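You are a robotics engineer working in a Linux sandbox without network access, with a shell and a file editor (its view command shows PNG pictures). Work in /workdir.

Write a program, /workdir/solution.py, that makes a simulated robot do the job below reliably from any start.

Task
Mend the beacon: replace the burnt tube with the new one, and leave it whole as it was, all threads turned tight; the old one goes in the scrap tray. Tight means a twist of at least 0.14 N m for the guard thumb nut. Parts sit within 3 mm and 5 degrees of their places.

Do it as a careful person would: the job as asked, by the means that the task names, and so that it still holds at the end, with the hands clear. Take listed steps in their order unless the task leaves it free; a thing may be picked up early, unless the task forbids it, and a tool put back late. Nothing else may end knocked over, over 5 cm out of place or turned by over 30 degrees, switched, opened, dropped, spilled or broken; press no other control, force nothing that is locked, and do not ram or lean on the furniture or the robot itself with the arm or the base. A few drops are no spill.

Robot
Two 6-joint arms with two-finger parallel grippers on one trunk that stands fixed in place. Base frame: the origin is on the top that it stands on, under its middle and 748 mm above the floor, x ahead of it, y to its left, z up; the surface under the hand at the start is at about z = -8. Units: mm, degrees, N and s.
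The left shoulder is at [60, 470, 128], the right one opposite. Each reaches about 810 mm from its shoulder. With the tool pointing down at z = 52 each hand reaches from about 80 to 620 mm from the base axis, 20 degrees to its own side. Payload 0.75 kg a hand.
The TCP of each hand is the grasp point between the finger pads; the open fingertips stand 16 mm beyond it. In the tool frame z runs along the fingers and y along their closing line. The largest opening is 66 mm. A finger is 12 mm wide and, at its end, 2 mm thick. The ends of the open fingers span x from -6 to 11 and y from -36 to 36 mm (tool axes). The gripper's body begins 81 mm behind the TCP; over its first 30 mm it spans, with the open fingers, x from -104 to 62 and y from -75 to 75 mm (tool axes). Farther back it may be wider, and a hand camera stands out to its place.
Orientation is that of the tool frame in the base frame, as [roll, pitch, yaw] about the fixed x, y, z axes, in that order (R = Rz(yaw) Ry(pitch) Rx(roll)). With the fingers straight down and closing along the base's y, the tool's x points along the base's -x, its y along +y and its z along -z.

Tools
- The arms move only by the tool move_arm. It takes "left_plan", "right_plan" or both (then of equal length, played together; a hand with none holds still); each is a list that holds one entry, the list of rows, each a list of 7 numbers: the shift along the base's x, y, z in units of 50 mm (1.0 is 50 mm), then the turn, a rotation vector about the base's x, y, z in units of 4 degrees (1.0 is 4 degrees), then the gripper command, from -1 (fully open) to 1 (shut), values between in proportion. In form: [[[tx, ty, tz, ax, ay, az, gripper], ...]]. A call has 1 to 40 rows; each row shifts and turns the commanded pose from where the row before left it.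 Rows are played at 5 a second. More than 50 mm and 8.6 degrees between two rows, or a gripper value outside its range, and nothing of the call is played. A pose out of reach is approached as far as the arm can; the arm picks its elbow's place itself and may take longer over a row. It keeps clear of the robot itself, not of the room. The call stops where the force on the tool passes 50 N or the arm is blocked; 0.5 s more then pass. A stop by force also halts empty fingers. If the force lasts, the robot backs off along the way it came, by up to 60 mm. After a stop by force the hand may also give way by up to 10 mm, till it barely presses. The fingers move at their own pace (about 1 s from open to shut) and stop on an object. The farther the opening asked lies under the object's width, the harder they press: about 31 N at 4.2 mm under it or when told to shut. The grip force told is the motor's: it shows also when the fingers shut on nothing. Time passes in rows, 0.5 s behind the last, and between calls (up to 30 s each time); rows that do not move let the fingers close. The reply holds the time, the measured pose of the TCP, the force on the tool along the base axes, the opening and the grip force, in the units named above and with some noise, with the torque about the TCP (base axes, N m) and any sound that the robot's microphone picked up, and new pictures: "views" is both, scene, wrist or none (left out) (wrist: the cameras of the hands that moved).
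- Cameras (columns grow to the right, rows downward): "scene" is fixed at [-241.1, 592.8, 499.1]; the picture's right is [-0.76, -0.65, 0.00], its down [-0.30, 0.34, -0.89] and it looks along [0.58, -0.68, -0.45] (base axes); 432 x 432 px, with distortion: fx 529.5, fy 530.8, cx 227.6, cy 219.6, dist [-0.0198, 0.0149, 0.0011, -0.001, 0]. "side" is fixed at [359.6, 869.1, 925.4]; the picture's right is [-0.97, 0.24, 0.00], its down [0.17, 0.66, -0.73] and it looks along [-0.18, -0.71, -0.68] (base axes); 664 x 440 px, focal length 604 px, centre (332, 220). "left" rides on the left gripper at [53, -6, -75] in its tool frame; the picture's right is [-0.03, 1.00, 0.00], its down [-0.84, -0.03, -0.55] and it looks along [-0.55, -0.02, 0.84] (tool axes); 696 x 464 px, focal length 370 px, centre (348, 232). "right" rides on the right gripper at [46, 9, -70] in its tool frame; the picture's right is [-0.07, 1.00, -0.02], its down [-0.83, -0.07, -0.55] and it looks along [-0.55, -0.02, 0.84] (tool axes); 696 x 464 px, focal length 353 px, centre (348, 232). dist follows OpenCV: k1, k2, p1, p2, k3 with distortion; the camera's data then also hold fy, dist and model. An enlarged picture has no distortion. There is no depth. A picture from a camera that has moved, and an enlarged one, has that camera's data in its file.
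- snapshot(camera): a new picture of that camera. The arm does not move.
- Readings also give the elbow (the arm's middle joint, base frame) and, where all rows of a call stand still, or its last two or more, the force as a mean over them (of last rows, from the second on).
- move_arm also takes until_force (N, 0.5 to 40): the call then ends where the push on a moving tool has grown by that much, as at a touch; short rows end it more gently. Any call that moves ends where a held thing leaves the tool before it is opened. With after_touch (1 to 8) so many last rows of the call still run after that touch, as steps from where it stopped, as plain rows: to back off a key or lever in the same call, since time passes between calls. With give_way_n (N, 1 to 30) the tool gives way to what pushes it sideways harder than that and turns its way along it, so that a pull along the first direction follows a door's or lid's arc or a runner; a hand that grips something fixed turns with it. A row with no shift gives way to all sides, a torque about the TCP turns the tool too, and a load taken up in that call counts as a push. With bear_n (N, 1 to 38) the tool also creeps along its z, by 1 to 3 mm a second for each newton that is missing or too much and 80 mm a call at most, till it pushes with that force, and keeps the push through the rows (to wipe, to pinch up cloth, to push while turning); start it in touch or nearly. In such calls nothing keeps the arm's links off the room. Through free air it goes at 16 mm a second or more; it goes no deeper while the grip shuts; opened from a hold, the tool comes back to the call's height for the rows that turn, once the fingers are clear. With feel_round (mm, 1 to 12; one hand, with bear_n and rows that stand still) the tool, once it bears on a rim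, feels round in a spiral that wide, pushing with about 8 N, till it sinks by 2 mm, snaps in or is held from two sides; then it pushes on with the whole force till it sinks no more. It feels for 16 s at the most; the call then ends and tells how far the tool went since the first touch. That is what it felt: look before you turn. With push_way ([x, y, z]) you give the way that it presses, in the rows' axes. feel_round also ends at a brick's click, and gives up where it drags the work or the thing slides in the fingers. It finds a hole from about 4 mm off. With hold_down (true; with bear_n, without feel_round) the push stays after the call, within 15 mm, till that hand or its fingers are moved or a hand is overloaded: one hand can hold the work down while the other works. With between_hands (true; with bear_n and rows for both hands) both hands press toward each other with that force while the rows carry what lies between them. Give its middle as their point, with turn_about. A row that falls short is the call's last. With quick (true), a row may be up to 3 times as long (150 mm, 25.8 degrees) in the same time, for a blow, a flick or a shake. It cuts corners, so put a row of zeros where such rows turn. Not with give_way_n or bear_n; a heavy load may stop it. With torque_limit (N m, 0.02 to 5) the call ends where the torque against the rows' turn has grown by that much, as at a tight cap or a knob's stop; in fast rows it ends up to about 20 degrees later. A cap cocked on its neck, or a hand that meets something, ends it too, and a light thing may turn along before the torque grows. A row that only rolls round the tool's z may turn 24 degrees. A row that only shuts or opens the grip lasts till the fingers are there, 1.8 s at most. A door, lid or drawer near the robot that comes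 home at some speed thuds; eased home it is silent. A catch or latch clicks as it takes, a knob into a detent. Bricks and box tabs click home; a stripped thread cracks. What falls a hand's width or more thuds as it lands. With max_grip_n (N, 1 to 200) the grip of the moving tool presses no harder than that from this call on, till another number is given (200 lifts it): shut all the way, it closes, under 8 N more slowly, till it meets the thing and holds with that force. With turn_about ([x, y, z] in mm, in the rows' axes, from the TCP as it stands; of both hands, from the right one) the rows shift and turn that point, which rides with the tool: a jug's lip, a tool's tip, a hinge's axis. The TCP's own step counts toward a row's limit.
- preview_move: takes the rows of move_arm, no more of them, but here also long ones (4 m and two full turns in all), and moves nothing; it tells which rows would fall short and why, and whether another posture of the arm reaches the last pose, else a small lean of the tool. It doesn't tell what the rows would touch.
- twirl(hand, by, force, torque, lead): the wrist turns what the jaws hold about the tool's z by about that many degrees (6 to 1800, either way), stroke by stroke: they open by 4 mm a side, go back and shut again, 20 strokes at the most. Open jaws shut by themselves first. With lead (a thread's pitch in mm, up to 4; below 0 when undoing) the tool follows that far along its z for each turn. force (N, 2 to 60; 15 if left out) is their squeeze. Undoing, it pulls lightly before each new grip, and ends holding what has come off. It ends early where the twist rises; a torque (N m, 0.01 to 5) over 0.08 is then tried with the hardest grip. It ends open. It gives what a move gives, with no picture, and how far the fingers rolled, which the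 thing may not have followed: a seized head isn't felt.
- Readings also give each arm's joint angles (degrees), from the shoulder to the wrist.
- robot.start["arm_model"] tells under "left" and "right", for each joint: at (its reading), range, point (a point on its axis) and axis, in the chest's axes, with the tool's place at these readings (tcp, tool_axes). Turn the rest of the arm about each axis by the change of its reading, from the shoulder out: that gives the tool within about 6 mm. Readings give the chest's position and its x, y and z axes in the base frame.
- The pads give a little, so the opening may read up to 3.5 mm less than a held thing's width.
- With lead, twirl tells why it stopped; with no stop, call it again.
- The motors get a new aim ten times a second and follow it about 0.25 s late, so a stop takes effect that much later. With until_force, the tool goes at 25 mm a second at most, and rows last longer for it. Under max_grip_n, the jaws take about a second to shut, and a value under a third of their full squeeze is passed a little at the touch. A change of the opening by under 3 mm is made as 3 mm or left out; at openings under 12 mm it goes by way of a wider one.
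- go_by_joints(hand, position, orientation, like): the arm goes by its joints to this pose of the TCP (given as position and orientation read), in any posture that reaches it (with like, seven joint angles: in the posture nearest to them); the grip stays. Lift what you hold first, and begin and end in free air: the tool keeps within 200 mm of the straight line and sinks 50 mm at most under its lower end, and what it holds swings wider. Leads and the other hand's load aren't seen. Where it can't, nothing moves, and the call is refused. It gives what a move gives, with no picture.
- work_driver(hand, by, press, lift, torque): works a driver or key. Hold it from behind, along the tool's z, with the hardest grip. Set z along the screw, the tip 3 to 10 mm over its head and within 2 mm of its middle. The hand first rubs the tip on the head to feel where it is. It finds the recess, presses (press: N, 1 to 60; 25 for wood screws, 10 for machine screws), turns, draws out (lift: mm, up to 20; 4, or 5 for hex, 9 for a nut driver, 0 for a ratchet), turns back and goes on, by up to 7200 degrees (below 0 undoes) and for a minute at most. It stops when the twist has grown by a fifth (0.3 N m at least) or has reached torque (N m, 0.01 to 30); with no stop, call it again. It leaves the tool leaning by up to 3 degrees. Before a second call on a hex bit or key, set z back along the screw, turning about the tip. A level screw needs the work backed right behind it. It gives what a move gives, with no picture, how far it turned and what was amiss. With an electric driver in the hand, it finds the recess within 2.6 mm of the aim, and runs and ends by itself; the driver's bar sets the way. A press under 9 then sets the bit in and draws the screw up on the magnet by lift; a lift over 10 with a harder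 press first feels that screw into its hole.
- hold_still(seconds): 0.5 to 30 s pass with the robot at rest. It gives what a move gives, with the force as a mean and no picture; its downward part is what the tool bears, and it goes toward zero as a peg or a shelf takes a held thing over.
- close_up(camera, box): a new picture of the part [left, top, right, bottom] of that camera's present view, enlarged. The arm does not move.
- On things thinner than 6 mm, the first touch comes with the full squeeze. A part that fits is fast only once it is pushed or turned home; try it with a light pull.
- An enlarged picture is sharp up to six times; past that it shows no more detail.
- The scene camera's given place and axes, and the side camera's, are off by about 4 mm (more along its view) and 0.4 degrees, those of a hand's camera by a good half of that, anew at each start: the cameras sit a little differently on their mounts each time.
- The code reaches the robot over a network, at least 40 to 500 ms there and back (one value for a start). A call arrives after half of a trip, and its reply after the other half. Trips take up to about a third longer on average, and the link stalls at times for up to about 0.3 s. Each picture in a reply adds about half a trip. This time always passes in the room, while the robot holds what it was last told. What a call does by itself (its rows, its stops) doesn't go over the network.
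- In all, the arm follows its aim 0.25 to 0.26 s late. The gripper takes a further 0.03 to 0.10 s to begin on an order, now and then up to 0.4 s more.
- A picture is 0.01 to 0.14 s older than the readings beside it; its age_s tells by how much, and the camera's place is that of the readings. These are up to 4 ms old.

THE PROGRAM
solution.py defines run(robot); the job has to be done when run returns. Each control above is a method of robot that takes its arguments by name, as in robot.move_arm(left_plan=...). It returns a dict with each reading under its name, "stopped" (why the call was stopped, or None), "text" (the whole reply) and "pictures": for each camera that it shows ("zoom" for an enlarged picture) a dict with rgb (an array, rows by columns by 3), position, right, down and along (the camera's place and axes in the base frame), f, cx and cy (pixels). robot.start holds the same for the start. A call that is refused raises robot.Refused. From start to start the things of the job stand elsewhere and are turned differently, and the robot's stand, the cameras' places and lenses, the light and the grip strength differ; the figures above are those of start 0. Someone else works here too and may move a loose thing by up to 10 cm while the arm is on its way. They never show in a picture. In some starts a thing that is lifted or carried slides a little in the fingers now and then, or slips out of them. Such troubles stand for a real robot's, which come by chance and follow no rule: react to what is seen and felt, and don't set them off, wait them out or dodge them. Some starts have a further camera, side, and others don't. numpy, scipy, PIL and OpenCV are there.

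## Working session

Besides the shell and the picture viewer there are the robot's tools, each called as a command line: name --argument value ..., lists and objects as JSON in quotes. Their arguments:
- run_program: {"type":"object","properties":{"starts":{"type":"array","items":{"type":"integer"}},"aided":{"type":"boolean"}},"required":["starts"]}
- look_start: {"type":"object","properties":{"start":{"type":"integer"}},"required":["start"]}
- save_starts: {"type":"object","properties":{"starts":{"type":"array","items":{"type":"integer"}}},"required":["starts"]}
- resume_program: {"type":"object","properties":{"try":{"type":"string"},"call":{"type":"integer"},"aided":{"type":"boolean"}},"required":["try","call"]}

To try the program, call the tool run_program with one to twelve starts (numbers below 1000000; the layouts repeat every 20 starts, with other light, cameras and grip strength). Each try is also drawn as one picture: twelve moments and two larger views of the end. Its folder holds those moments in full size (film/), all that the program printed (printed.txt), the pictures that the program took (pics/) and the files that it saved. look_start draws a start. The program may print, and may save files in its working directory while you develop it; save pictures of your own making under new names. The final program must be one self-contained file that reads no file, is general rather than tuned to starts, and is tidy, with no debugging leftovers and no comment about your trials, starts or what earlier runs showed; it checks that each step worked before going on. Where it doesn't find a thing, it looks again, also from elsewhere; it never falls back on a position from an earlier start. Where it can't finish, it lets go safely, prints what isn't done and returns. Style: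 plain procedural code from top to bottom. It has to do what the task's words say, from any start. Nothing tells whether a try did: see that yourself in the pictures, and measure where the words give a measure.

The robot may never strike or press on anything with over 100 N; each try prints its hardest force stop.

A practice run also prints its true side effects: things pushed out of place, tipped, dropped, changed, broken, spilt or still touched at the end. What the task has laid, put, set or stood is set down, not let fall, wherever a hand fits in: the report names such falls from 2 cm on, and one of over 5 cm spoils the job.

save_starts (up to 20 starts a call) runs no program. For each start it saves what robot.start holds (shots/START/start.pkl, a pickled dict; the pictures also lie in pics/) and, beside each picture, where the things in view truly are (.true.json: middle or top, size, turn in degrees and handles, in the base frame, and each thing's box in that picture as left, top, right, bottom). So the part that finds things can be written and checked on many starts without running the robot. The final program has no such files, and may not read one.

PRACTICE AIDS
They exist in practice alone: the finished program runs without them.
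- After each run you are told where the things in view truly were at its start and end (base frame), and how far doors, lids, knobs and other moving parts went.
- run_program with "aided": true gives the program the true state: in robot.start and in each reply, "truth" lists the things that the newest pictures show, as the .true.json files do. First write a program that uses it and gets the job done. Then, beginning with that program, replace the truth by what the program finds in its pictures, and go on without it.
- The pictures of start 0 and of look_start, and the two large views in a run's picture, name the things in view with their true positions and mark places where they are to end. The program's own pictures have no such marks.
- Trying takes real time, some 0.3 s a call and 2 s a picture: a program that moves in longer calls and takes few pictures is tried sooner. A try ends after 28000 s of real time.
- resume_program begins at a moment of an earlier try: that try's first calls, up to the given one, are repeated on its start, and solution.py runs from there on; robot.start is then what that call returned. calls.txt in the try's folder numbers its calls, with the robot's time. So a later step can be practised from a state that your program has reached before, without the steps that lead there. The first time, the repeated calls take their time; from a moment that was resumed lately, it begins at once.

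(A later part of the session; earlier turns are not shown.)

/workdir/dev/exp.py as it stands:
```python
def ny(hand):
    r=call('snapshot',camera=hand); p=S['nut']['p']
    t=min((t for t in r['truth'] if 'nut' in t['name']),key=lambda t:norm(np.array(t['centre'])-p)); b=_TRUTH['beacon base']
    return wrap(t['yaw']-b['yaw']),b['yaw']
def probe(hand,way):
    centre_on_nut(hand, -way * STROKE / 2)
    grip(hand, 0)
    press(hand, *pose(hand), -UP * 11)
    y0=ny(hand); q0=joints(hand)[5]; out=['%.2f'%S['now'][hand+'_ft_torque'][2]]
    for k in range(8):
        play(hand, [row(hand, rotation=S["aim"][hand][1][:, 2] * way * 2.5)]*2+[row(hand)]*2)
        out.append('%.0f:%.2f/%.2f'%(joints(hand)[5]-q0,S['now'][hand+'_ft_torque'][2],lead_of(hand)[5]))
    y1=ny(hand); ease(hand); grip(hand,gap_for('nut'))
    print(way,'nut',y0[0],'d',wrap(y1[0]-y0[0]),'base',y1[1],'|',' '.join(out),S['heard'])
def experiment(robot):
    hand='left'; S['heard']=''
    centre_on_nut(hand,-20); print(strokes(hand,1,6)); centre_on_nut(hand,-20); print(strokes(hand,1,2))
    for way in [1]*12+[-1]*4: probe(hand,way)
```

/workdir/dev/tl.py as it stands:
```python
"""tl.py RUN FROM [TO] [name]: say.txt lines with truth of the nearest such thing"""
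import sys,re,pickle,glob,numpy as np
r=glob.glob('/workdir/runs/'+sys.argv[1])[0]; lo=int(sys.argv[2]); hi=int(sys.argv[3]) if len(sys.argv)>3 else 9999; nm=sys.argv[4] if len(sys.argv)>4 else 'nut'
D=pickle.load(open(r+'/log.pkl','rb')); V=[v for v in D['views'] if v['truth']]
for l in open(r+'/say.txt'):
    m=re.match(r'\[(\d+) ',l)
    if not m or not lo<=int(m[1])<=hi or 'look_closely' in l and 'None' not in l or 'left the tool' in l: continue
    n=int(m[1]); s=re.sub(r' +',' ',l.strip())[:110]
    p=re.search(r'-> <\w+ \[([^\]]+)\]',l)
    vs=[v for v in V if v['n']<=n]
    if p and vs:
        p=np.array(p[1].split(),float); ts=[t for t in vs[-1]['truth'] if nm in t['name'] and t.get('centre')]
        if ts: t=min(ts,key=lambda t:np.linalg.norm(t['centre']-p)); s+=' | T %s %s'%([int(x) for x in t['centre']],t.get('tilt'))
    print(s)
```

```bash
cd /workdir; ls runs | tail -5; wc -l src/*; cat dev/build.py
```

```text
058_start178
058_start179
058_start182
058_start186
058_start188
  323 src/p1_arm.py
  141 src/p2_shapes.py
  229 src/p3_vision.py
  246 src/p4_table.py
  737 src/p5_parts.py
  228 src/p6_nuts.py
  230 src/p7_tube.py
   70 src/p8_run.py
 2204 total
"""build.py [final] | [exp.py] [TRY:CALL[:STATECALL] ...]  (several resume states: the nearest to robot.start is used)"""
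import sys,glob,pickle,base64,zlib
a=sys.argv[1:]
src=''.join(open(f).read() for f in sorted(glob.glob('/workdir/src/p*.py')))
if a[:1]!=['final']:
    exp=open(a.pop(0)).read() if a and a[0].endswith('.py') else ''
    sts=[]
    for x in a:
        r,*n=x.split(':'); D=pickle.load(open(f'/workdir/runs/{r}/log.pkl','rb')); st=D['states'][int(n[-1])]
        now=[l for l in D['log'] if l[0]<=int(n[0])][-1][3]
        sts.append((int(n[0]),[now['t'],*now['left_position'],*now['right_position']],pickle.loads(st) if isinstance(st,bytes) else st))
    st=base64.b64encode(zlib.compress(pickle.dumps(sts))).decode() if sts else ''
    src+=f'\nRESUME_AT=0\nRESUME_STATE="{st}"\nTRACE={open("/workdir/dev/trace.txt").read()!r}\n'+exp+open('/workdir/dev/wrap.py').read()
open('/workdir/solution.py','w').write(src.rstrip()+'\n'); compile(src,'solution.py','exec'); print(len(src.split('\n')),'lines')
```

```bash
cd /workdir; python dev/tl.py 058_start176 0 2000 2>&1 | cut -c1-200 | head -80
```

```text
[0 0s] MARK look_round()
[52 84s] look_round() -> None
[52 84s] MARK stand_up(left new tube)
[58 111s] find(left new tube) -> <tube [113.5 244.9 15.3] yaw 60.8 tilt 102.7 m 0.99> | T [179, 156, 45] 0
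[70 125s] pick_up(new tube (left right)) -> left
[90 153s] find(left new tube) -> <tube [ 60.4 149.5 14.4] yaw 150.4 tilt 102.2 m 0.96> | T [179, 156, 45] 0
[105 173s] pick_up(new tube (left right)) -> left
[123 199s] find(left new tube) -> <tube [ 60.3 150.3 5.7] yaw -31.9 tilt 0.1 m 0.89> | T [179, 156, 45] 0
[123 199s] stand_up(left new tube) -> <tube [ 60.3 150.3 5.7] yaw -31.9 tilt 0.1 m 0.89> | T [179, 156, 45] 0
[123 199s] choose_stance(60) -> left
[123 199s] MARK take_off(left first nut 60)
[128 206s] sight_on_beacon(left nut 60) -> <nut [254.2 70.3 37.8] yaw -47.2 tilt 0.2 m 0.86> | T [258, 70, 46] 0
[145 225s] wrench(left -1) -> 0.14
[211 397s] spin(left -1) -> 5.05
[234 422s] lift_nut(left first nut) -> True
[234 422s] turn_off(left first nut <nut [254.2 70.3 37.8] yaw -47.2 tilt 0.2 m 0.86>) -> True
[249 438s] take_off(left first nut 60) -> None
[249 438s] choose_stance(-60) -> left
[249 438s] MARK take_off(left second nut -60)
[253 443s] sight_on_beacon(left nut -60) -> <nut [175.6 155.3 35.8] yaw -47.8 tilt 0.2 m 0.94> | T [179, 156, 45] 0
[271 464s] wrench(left -1) -> 0.09
[324 616s] spin(left -1) -> 5.56
[347 639s] lift_nut(left second nut) -> True
[347 639s] turn_off(left second nut <nut [175.6 155.3 35.8] yaw -47.8 tilt 0.2 m 0.94>) -> True
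[363 656s] take_off(left second nut -60) -> None
[363 656s] MARK take_off(left guard)
[368 662s] sight_on_beacon(left guard 0) -> <guard [214.9 115.1 33.5] yaw -49.4 tilt 0.2 m 0.74> | T [282, 191, 3] 0
[382 676s] DROP guard [ 79.4 132.96 112.87] [-104.71 -93.39 85.91]
[385 683s] MARK stand_up(left guard)
[388 689s] look_closely(left guard) -> None
[396 729s] find(left guard) -> <guard [ 45.6 115.1 32.4] yaw 45.8 tilt 96.0 m 0.72> | T [158, 25, 3] 0
[411 749s] pick_up(guard (left right)) -> left
[431 775s] find(left guard) -> <guard [-59.2 190. -6.1] yaw 90.5 tilt 0.4 m 0.84> | T [158, 25, 3] 0
[431 775s] stand_up(left guard) -> <guard [-59.2 190. -6.1] yaw 90.5 tilt 0.4 m 0.84> | T [158, 25, 3] 0
[457 802s] take_off(left guard) -> None
[457 802s] MARK take_off(left dome)
[463 814s] sight_on_beacon(left dome 0) -> <dome [214.9 114. 28.9] yaw -48.8 tilt 0.1 m 0.85> | T [282, 191, 3] 0
[492 841s] take_off(left dome) -> None
[492 841s] MARK take_off(left lens)
[496 846s] sight_on_beacon(left lens 0) -> <lens [215.2 113.8 29.2] yaw -48.6 tilt 0.2 m 0.89> | T [282, 191, 3] 0
[522 870s] take_off(left lens) -> None
[522 870s] MARK take_off(left ring)
[527 876s] sight_on_beacon(left ring 0) -> <ring [214.7 114.9 32. ] yaw -48.6 tilt 0.3 m 0.68> | T [282, 191, 3] 0
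[558 904s] take_off(left ring) -> None
[558 904s] MARK scrap_tube()
[558 904s] MARK pull_tube()
[608 972s] ! pop [-0.03, 0.03]
[610 975s] tug(([211.13 106.98 49.06] A) ([225.33 130.95 46.54] A) [-0.5 -0.87 0. ]) -> True
[614 983s] pull_tube() -> True
[616 989s] find_tray(right) -> ({..})
[632 1006s] find_tray(right) -> ({..})
[632 1006s] scrap_tube() -> None
[632 1006s] MARK put_on(left new tube)
[632 1006s] MARK stand_up(left new tube)
[636 1014s] look_closely(left new tube) -> None
[644 1040s] look_closely(left new tube) -> None
[648 1061s] look_closely(left new tube) -> None
[650 1066s] look_closely(left new tube) -> None
[654 1086s] look_closely(left new tube) -> None
[683 1147s] look_closely(left new tube) -> None
[685 1151s] look_closely(left new tube) -> None
[687 1157s] look_closely(left new tube) -> None
[689 1162s] look_closely(left new tube) -> None
[691 1168s] look_closely(left new tube) -> None
[693 1171s] look_closely(left new tube) -> None
[700 1188s] look_closely(left new tube) -> None
[702 1192s] look_closely(left new tube) -> None
[703 1198s] MARK end
[703 1198s] real 1906.7673671245575 cpu 369.724858512
```

```bash
cd /workdir; cat src/p8_run.py; sed -n 1,260p src/p5_parts.py
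```

```text
# ----------------------------------------------------------------- the job

def look_round():
    views = take_bearings()
    tube, tray = sight_tube(views), sight_tray(views)
    if not tube or tray["match"] < 0.45:
        views += survey(60)
        tube, tray = sight_tube(views), sight_tray(views)
    if not tube or tray["match"] < 0.2:
        raise RuntimeError("the new tube or the scrap tray was not found")
    S["things"].update({"new tube": tube, "tray": tray})
    carve(views)
    for hand, towards in plan_pull().items():
        keep_clear(*pulling_pose(hand, towards), 56)


def make_ready(name):
    stand_up(S["main"], name)


def uncover(name):
    take_off(S["main"], name)


def refit(name):
    put_on(S["main"], name)


def job():
    steps = [("find the parts", look_round), ("stand the new tube ready", make_ready, "new tube")]
    steps += [(f"take off the {name}", unscrew, name) for name in NUTS]
    steps += [(f"take off the {name}", uncover, name) for name in COVERS[::-1]]
    steps += [("put the burnt tube in the tray", scrap_tube)]
    steps += [(f"put on the {name}", refit, name) for name in ("new tube", *COVERS)]
    steps += [(f"turn the {name} tight", screw_on, name) for name in NUTS]
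    return steps


def withdraw():
    """Set down whatever is still held and take both hands away."""
    for hand in sorted(HANDS, key=lambda hand: hand not in S["held"]) if "fixed" in S else ():
        try:
            if hand in S["held"]:
                put_aside(hand)
            go_home(hand)
        except Exception as trouble:
            print(f"The {hand} hand could not be put away: {trouble!r}")


def work(steps):
    for i, (_, step, *arguments) in enumerate(steps):
        try:
            step(*arguments)
        except Exception as trouble:
            print(f"Stopped by {trouble!r}. Not done: " + "; ".join(left[0] for left in steps[i:]))
            break
    withdraw()


def run(robot):
    S.clear()
    S.update({"robot": robot, "now": robot.start, "size": 1.0, "things": {}, "held": {}, "heard": "", "failed": [],
              "table hue": {}, "ceiling": np.full(GRID.shape[:2], 999.0),
              "errors": {hand: np.zeros(15) for hand in HANDS},
              "play": dict.fromkeys(HANDS, PLAY), "width": dict.fromkeys(HANDS, 66),
              "fitted": [(kind, 0) for kind in ("tube", *COVERS)] + [("nut", x) for x in STUDS]})
    S["aim"] = {hand: (read_pose(hand)[0] + UP * 6, down(180)) for hand in HANDS}
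    work(job())


# ------------------------------------------------------------ holding parts

# For each part: the fingertips' height on it, its width there, the squeeze.
GRIPS = {"guard": (79.5, 22.7, 25), "dome": (46, 54.3, 15), "lens": (36, 46.3, 15),
         "ring": (4, 40.3, 15), "nut": (3, 20.7, 20), "tube": (7, 23.7, 20)}


def holds(hand, kind):
    return -4.5 < opening(hand) - GRIPS[kind][1] * S["size"] < 2.5


def gap_for(kind):
    return min(66, GRIPS[kind][1] * S["size"] + (9 if kind == "nut" else 14))


def waist_of(t):
    """The point of a part that comes between the pads."""
    return UP * (GRIPS[t["kind"]][0] + 5)


def carried(hand):
    """The thing in a hand, where it is now."""
    (p, R), t = pose(hand), S["held"][hand]
    return dict(t, p=p + R @ t["p"], R=R @ t["R"])


def note_hold(hand, t, hand_pose=None):
    p, R = hand_pose or pose(hand)
    S["held"][hand] = dict(t, p=R.T @ (t["p"] - p), R=R.T @ t["R"])


def begin_hold(hand, name, t, hand_pose=None):
    """The fingers have taken a round thing and brought its axis into the plane between them."""
    S["things"].pop(name, None)
    note_hold(hand, dict(t, name=name), hand_pose)
    t = S["held"][hand]
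    axis, waist = t["R"][:, 2], waist_of(t)
    gripped = to_world(t, waist) * [1, 0, 1]
    t["R"] = turn(np.degrees(np.cross(axis, unit(axis * [1, 0, 1])))) @ t["R"]
    t["p"] = t["p"] + gripped - to_world(t, waist)


def watch_hold(hand):
    """Break off if the fingers have lost their part, and note where that was."""
    if hand in S["held"] and opening(hand) < 0.6 * GRIPS[S["held"][hand]["kind"]][1]:
        t = carried(hand)
        del S["held"][hand]
        S["things"][t["name"]] = resting(t["kind"], t["p"])[0][0]
        raise Slipped


def measure_hold(hand, view, keyed=False):
    """See how the part lies in the fingers now; keyed: also where its stripe is."""
    t = carried(hand)
    swivel = 3 * (t["kind"] == "guard")
    seen = fit([view], t, [2, 2, 2, 0.5, 0.5, swivel])
    if seen["match"] < 0.8:
        waist, R = to_world(t, waist_of(t)), pose(hand)[1]
        tips = [turn(R[:, 1] * angle) for angle in range(-12, 13, 4)]
        guesses = [dict(t, p=waist + tip @ (t["p"] - waist), R=tip @ t["R"]) for tip in tips]
        slid = search(view, guesses, [5, 5, 6], [2, 2, 2, 2, 2, swivel], [view["fingers"]], 8)
        seen = slid if slid["match"] > seen["match"] + 0.15 else seen
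    if seen["match"] > 0.35:
        note_hold(hand, keyed and by_stripe(view, seen) or seen)


def pose_to_put(hand, goal):
    """The hand's pose that brings what it holds to a goal."""
    R = goal["R"] @ S["held"][hand]["R"].T
    return goal["p"] - R @ S["held"][hand]["p"], R


def levels_along(hand, heights, route):
    """How high the TCP has to be, point by point along a route of poses, to clear what is below."""
    points = np.vstack([hand_points(0, np.eye(3), opening(hand)), TIP])
    if hand in S["held"]:
        points = np.vstack([points, body(S["held"][hand])])
    corners, levels = [np.r_[p, joints_for(hand, p, R)] for p, R in route], []
    for stop in np.linspace(corners[:-1], corners[1:], 24 // (len(route) - 1)).reshape(-1, 9):
        around = points @ chain(hand, stop[3:])[1].T
        levels.append((heights[tuple(cells(stop[:3] + around).T)] - around[:, 2]).max() + table_height() + 10)
    return np.array(levels)


def plan_route(hand, p, R):
    """The stages of a way to a pose: no higher than it takes, and round what is too tall."""
    heights, highest = ndimage.maximum_filter(height_map(), 5), table_height() + 240
    start = pose(hand)
    halfway = chain(hand, (joints(hand) + joints_for(hand, p, R)) / 2)[1]
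    best = (np.inf, None, None)
    for aside in (0, 60, -60, 130, -130):
        corner = (start[0] + p) / 2 + unit(np.cross(p - start[0], UP)) * aside, halfway
        route = [start, corner, (p, R)] if aside else [start, (p, R)]
        cost = 2 + strain(hand, *corner) if aside else 0
        if cost < best[0]:
            levels = levels_along(hand, heights, route)
            best = min(best, (cost + (levels > highest).sum(), route, levels), key=lambda way: way[0])
    level = max(min(start[0][2], p[2]), min(best[2].max(), highest))
    stages = [(np.r_[at[:2], level], turned) for at, turned in best[1]]
    return stages[int(level < start[0][2] + 3):len(stages) - (level < p[2] + 3)] + [(p, R)]


def pose_to_take(t):
    """The hand's pose on an upright part, with the camera on the part's -y side."""
    R = t["R"] @ down(-90)
    return to_world(t, UP * GRIPS[t["kind"]][0]) - R @ TIP, R


def travel(hand, p, R):
    """Go to a pose. On meeting something, go back and try once more, slowly and from higher up."""
    step = 12 if crowding(S["fixed"], p, R, opening(hand)) > 10 else 30
    for _ in range(2):
        for stage in plan_route(hand, p, R):
            before = pose(hand)
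            stopped = move(hand, *stage, step)
            if "left the tool" in stopped:
                stopped = move(hand, *stage, step)
            if collided(stopped):
                break
            mend_aim(hand, lead_of(hand))
        else:
            return
        step = 10
        move(hand, *before, step)
        rise(hand, 50)
    raise RuntimeError("an arm met something on its way")


def go_home(hand):
    if norm(pose(hand)[0] - HOME[hand]) > 30:
        travel(hand, HOME[hand], down(180))


def take_turn(hand, width):
    """Clear the table's middle for one hand, and open it."""
    go_home("right" if hand == "left" else "left")
    if S["width"][hand] != width:
        grip(hand, width)


def close_on(hand, name, t, p, R):
    """Go down to a thing and grip it; tell whether the fingers have it."""
    above = (pose(hand)[0] - p) @ UP
    settle(hand, p + UP * above, R, 2, 3)
    lower(hand, p + UP * 8, R, 12)
    short = lower(hand, p, R)
    if short < 5:
        settle(hand, p + UP * short, R, 1.2, 3)
        grip(hand, 0, GRIPS[t["kind"]][2])
        if holds(hand, t["kind"]):
            begin_hold(hand, name, t)
            return True
    let_go(hand, t)
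    return False


def let_go(hand, t):
    """Open the fingers round a thing and rise clear of it."""
    S["held"].pop(hand, None)
    ease(hand)
    grip(hand, gap_for(t["kind"]))
    p, R = pose(hand)
    move(hand, p + UP * 12, R, 6)
    move(hand, np.r_[p[:2], body(t)[:, 2].max() + 45], R)


def free_room(heights, top):
    """For each cell: its distance from all that a part of some height has to keep off, and how hemmed in it is."""
    brink = distance_from(~S["top"] & (GRID[..., 0] < 30)) < 40
    room = distance_from((heights > 0) | brink | (S["ceiling"] < top + 15))
    by_tall = 110 - distance_from(height_map(but=S["things"]) > 100)
    return room, by_tall.clip(0) + 0.6 * (GRID[..., 0] - 300).clip(0)


def parking_place(hand):
    """A clear place for the part in a hand, near the beacon and out of the hands' way."""
    heights, kind = height_map(), S["held"][hand]["kind"]
    top = body(thing(kind, np.zeros(3), np.eye(3)))[:, 2].max()
    by_tube = norm(GRID - S["things"].get("new tube", S["base"])["p"]) < 0.7 * top
    room, hemmed = free_room(heights + by_tube, top)
    spare = room - GRIPS[kind][1] / 2 - 30 * (kind == "guard")
    cost = norm(GRID - S["base"]["p"]) - 4 * np.minimum(spare, 35) + 1e4 * (spare < 12) + 1.5 * hemmed
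    cost += 0.5 * abs(norm((GRID - SHOULDER[hand])[..., :2]) - 370)
    best = (np.inf, None)
    for i in np.argsort(cost[::3, ::3], axis=None)[:250]:
        place, spent = GRID[::3, ::3].reshape(-1, 3)[i] + UP * table_height(), cost[::3, ::3].flat[i]
        for yaw in (0, 30, -30, 60, -60, 90, -90) if spent < best[0] else ():
            t = thing(kind, place, yawed(heading(carried(hand)["R"][:, 0]) + yaw))
            p, R = pose_to_put(hand, t)
            trouble = hardship(hand, heights, p, R, gap_for(kind)) + strain(hand, p + UP * 70, R)
            trouble += max(0, 15 - room[tuple(cells(body(t)).T)].min())
            best = min(best, (spent + 50 * trouble + 0.3 * abs(yaw), t), key=lambda pair: pair[0])
    return best[1]


def set_down(hand, goal):
    """Stand what the hand holds on the table."""
    p, R = pose_to_put(hand, goal)
    travel(hand, p + UP * 22, R)
    measure_hold(hand, look(hand))
    p, R = pose_to_put(hand, goal)
    lower(hand, p + UP * 6, R, 8)
    lower(hand, p - UP * 2, R, 2.5)
    t = carried(hand)
    S["things"][t["name"]] = dict(goal, p=np.r_[t["p"][:2], goal["p"][2]])
    let_go(hand, t)


# ------------------------------------------------------------ finding things

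# How a part can rest on the table: its tilt, the height of its origin, and how much a match with that counts.
RESTS = {"tube": ((0, 11.3, 1), (103, 20.1, 1), (37, 12, 1)),
         "guard": ((0, 0, 1), (112.7, 49.4, 0.8), (96, 38.3, 0.8), (124, 60.4, 0.8)),
         "dome": ((0, 0, 1), (95.7, 33.2, 0.8)),
         "lens": ((0, 0, 1), (90, 23.15, 0.8)),
         "ring": ((0, 0, 1), (87, 19.6, 0.8), (180, 15, 0.95)),
         "nut": ((0, 0, 1), (90, 10.35, 1), (60, 6.5, 0.85), (180, 13.3, 1.25))}
ROLLS = {("guard", 96): (-20, 20), ("guard", 124): (90,)}  # about its axis, where it rests on a tab
LEAST_MATCH = {**dict.fromkeys(RESTS, 0.55), "tube": 0.5, "lens": 0.5, "nut": 0.5}


def set_fitted(parts):
    S["fitted"] = parts
    S["base"] = S["things"]["base"] = dict(S["base"], shape=assembly(parts))


def follow_base(view, others=(), span=15):
    """Bring the base's place up to date; tell whether the view shows it."""
    others = [*others, *map(carried, S["held"])]
    sigma = [3, 3, 0.7 if view["hand"] == S["main"] else 3, 0, 0, 3]
    guess = dict(S["base"], p=np.r_[S["base"]["p"][:2], S["level"]])
    t = fit([view], guess, sigma, others)
    if t["match"] < 0.7:
        turns = 6 * np.arange(-(span // 9), span // 9 + 1)
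        elsewhere = search(view, spun(guess, turns), [span, span, 0], sigma, others)
        t = elsewhere if elsewhere["match"] > t["match"] + 0.1 else t
    block, rest = dict(t, shape=([BLOCK], [])), dict(t, shape=(t["shape"][0][1:], []))
    rim = fit([view], block, [1, 1, 3, 0, 0, 1], [rest, *others], (5, 3, 2, 2))
    seen = t["match"] > 0.5 or t["match"] > 0.3 and t["match"] + rim["match"] > 1.05
    if seen:
        S["base"] = S["things"]["base"] = t
    return seen


def outlooks(hand, target, distance, aside=0):
    """Poses that show a target, the easiest first."""
    heights, home = height_map(), heading(SHOULDER[hand] - target)
    found = []
    for yaw in (0, 60, -60, 120, -120):
        turns = [leaning(lean, home) @ down(home + yaw) for lean in (0, 15, -15, 30, 45)]
        poses = [(facing(target, R, distance + more, aside), R) for more in (0, 50) for R in turns]
        costs = [strain(hand, p, R) + crowding(heights, p - UP * 10, R, 66) for p, R in poses]
        found.append((min(costs), poses[np.argmin(costs)]))
    found.sort(key=lambda pair: pair[0])
    return [outlook for cost, outlook in found if cost < found[0][0] + 3]


def find_base(hand):
```

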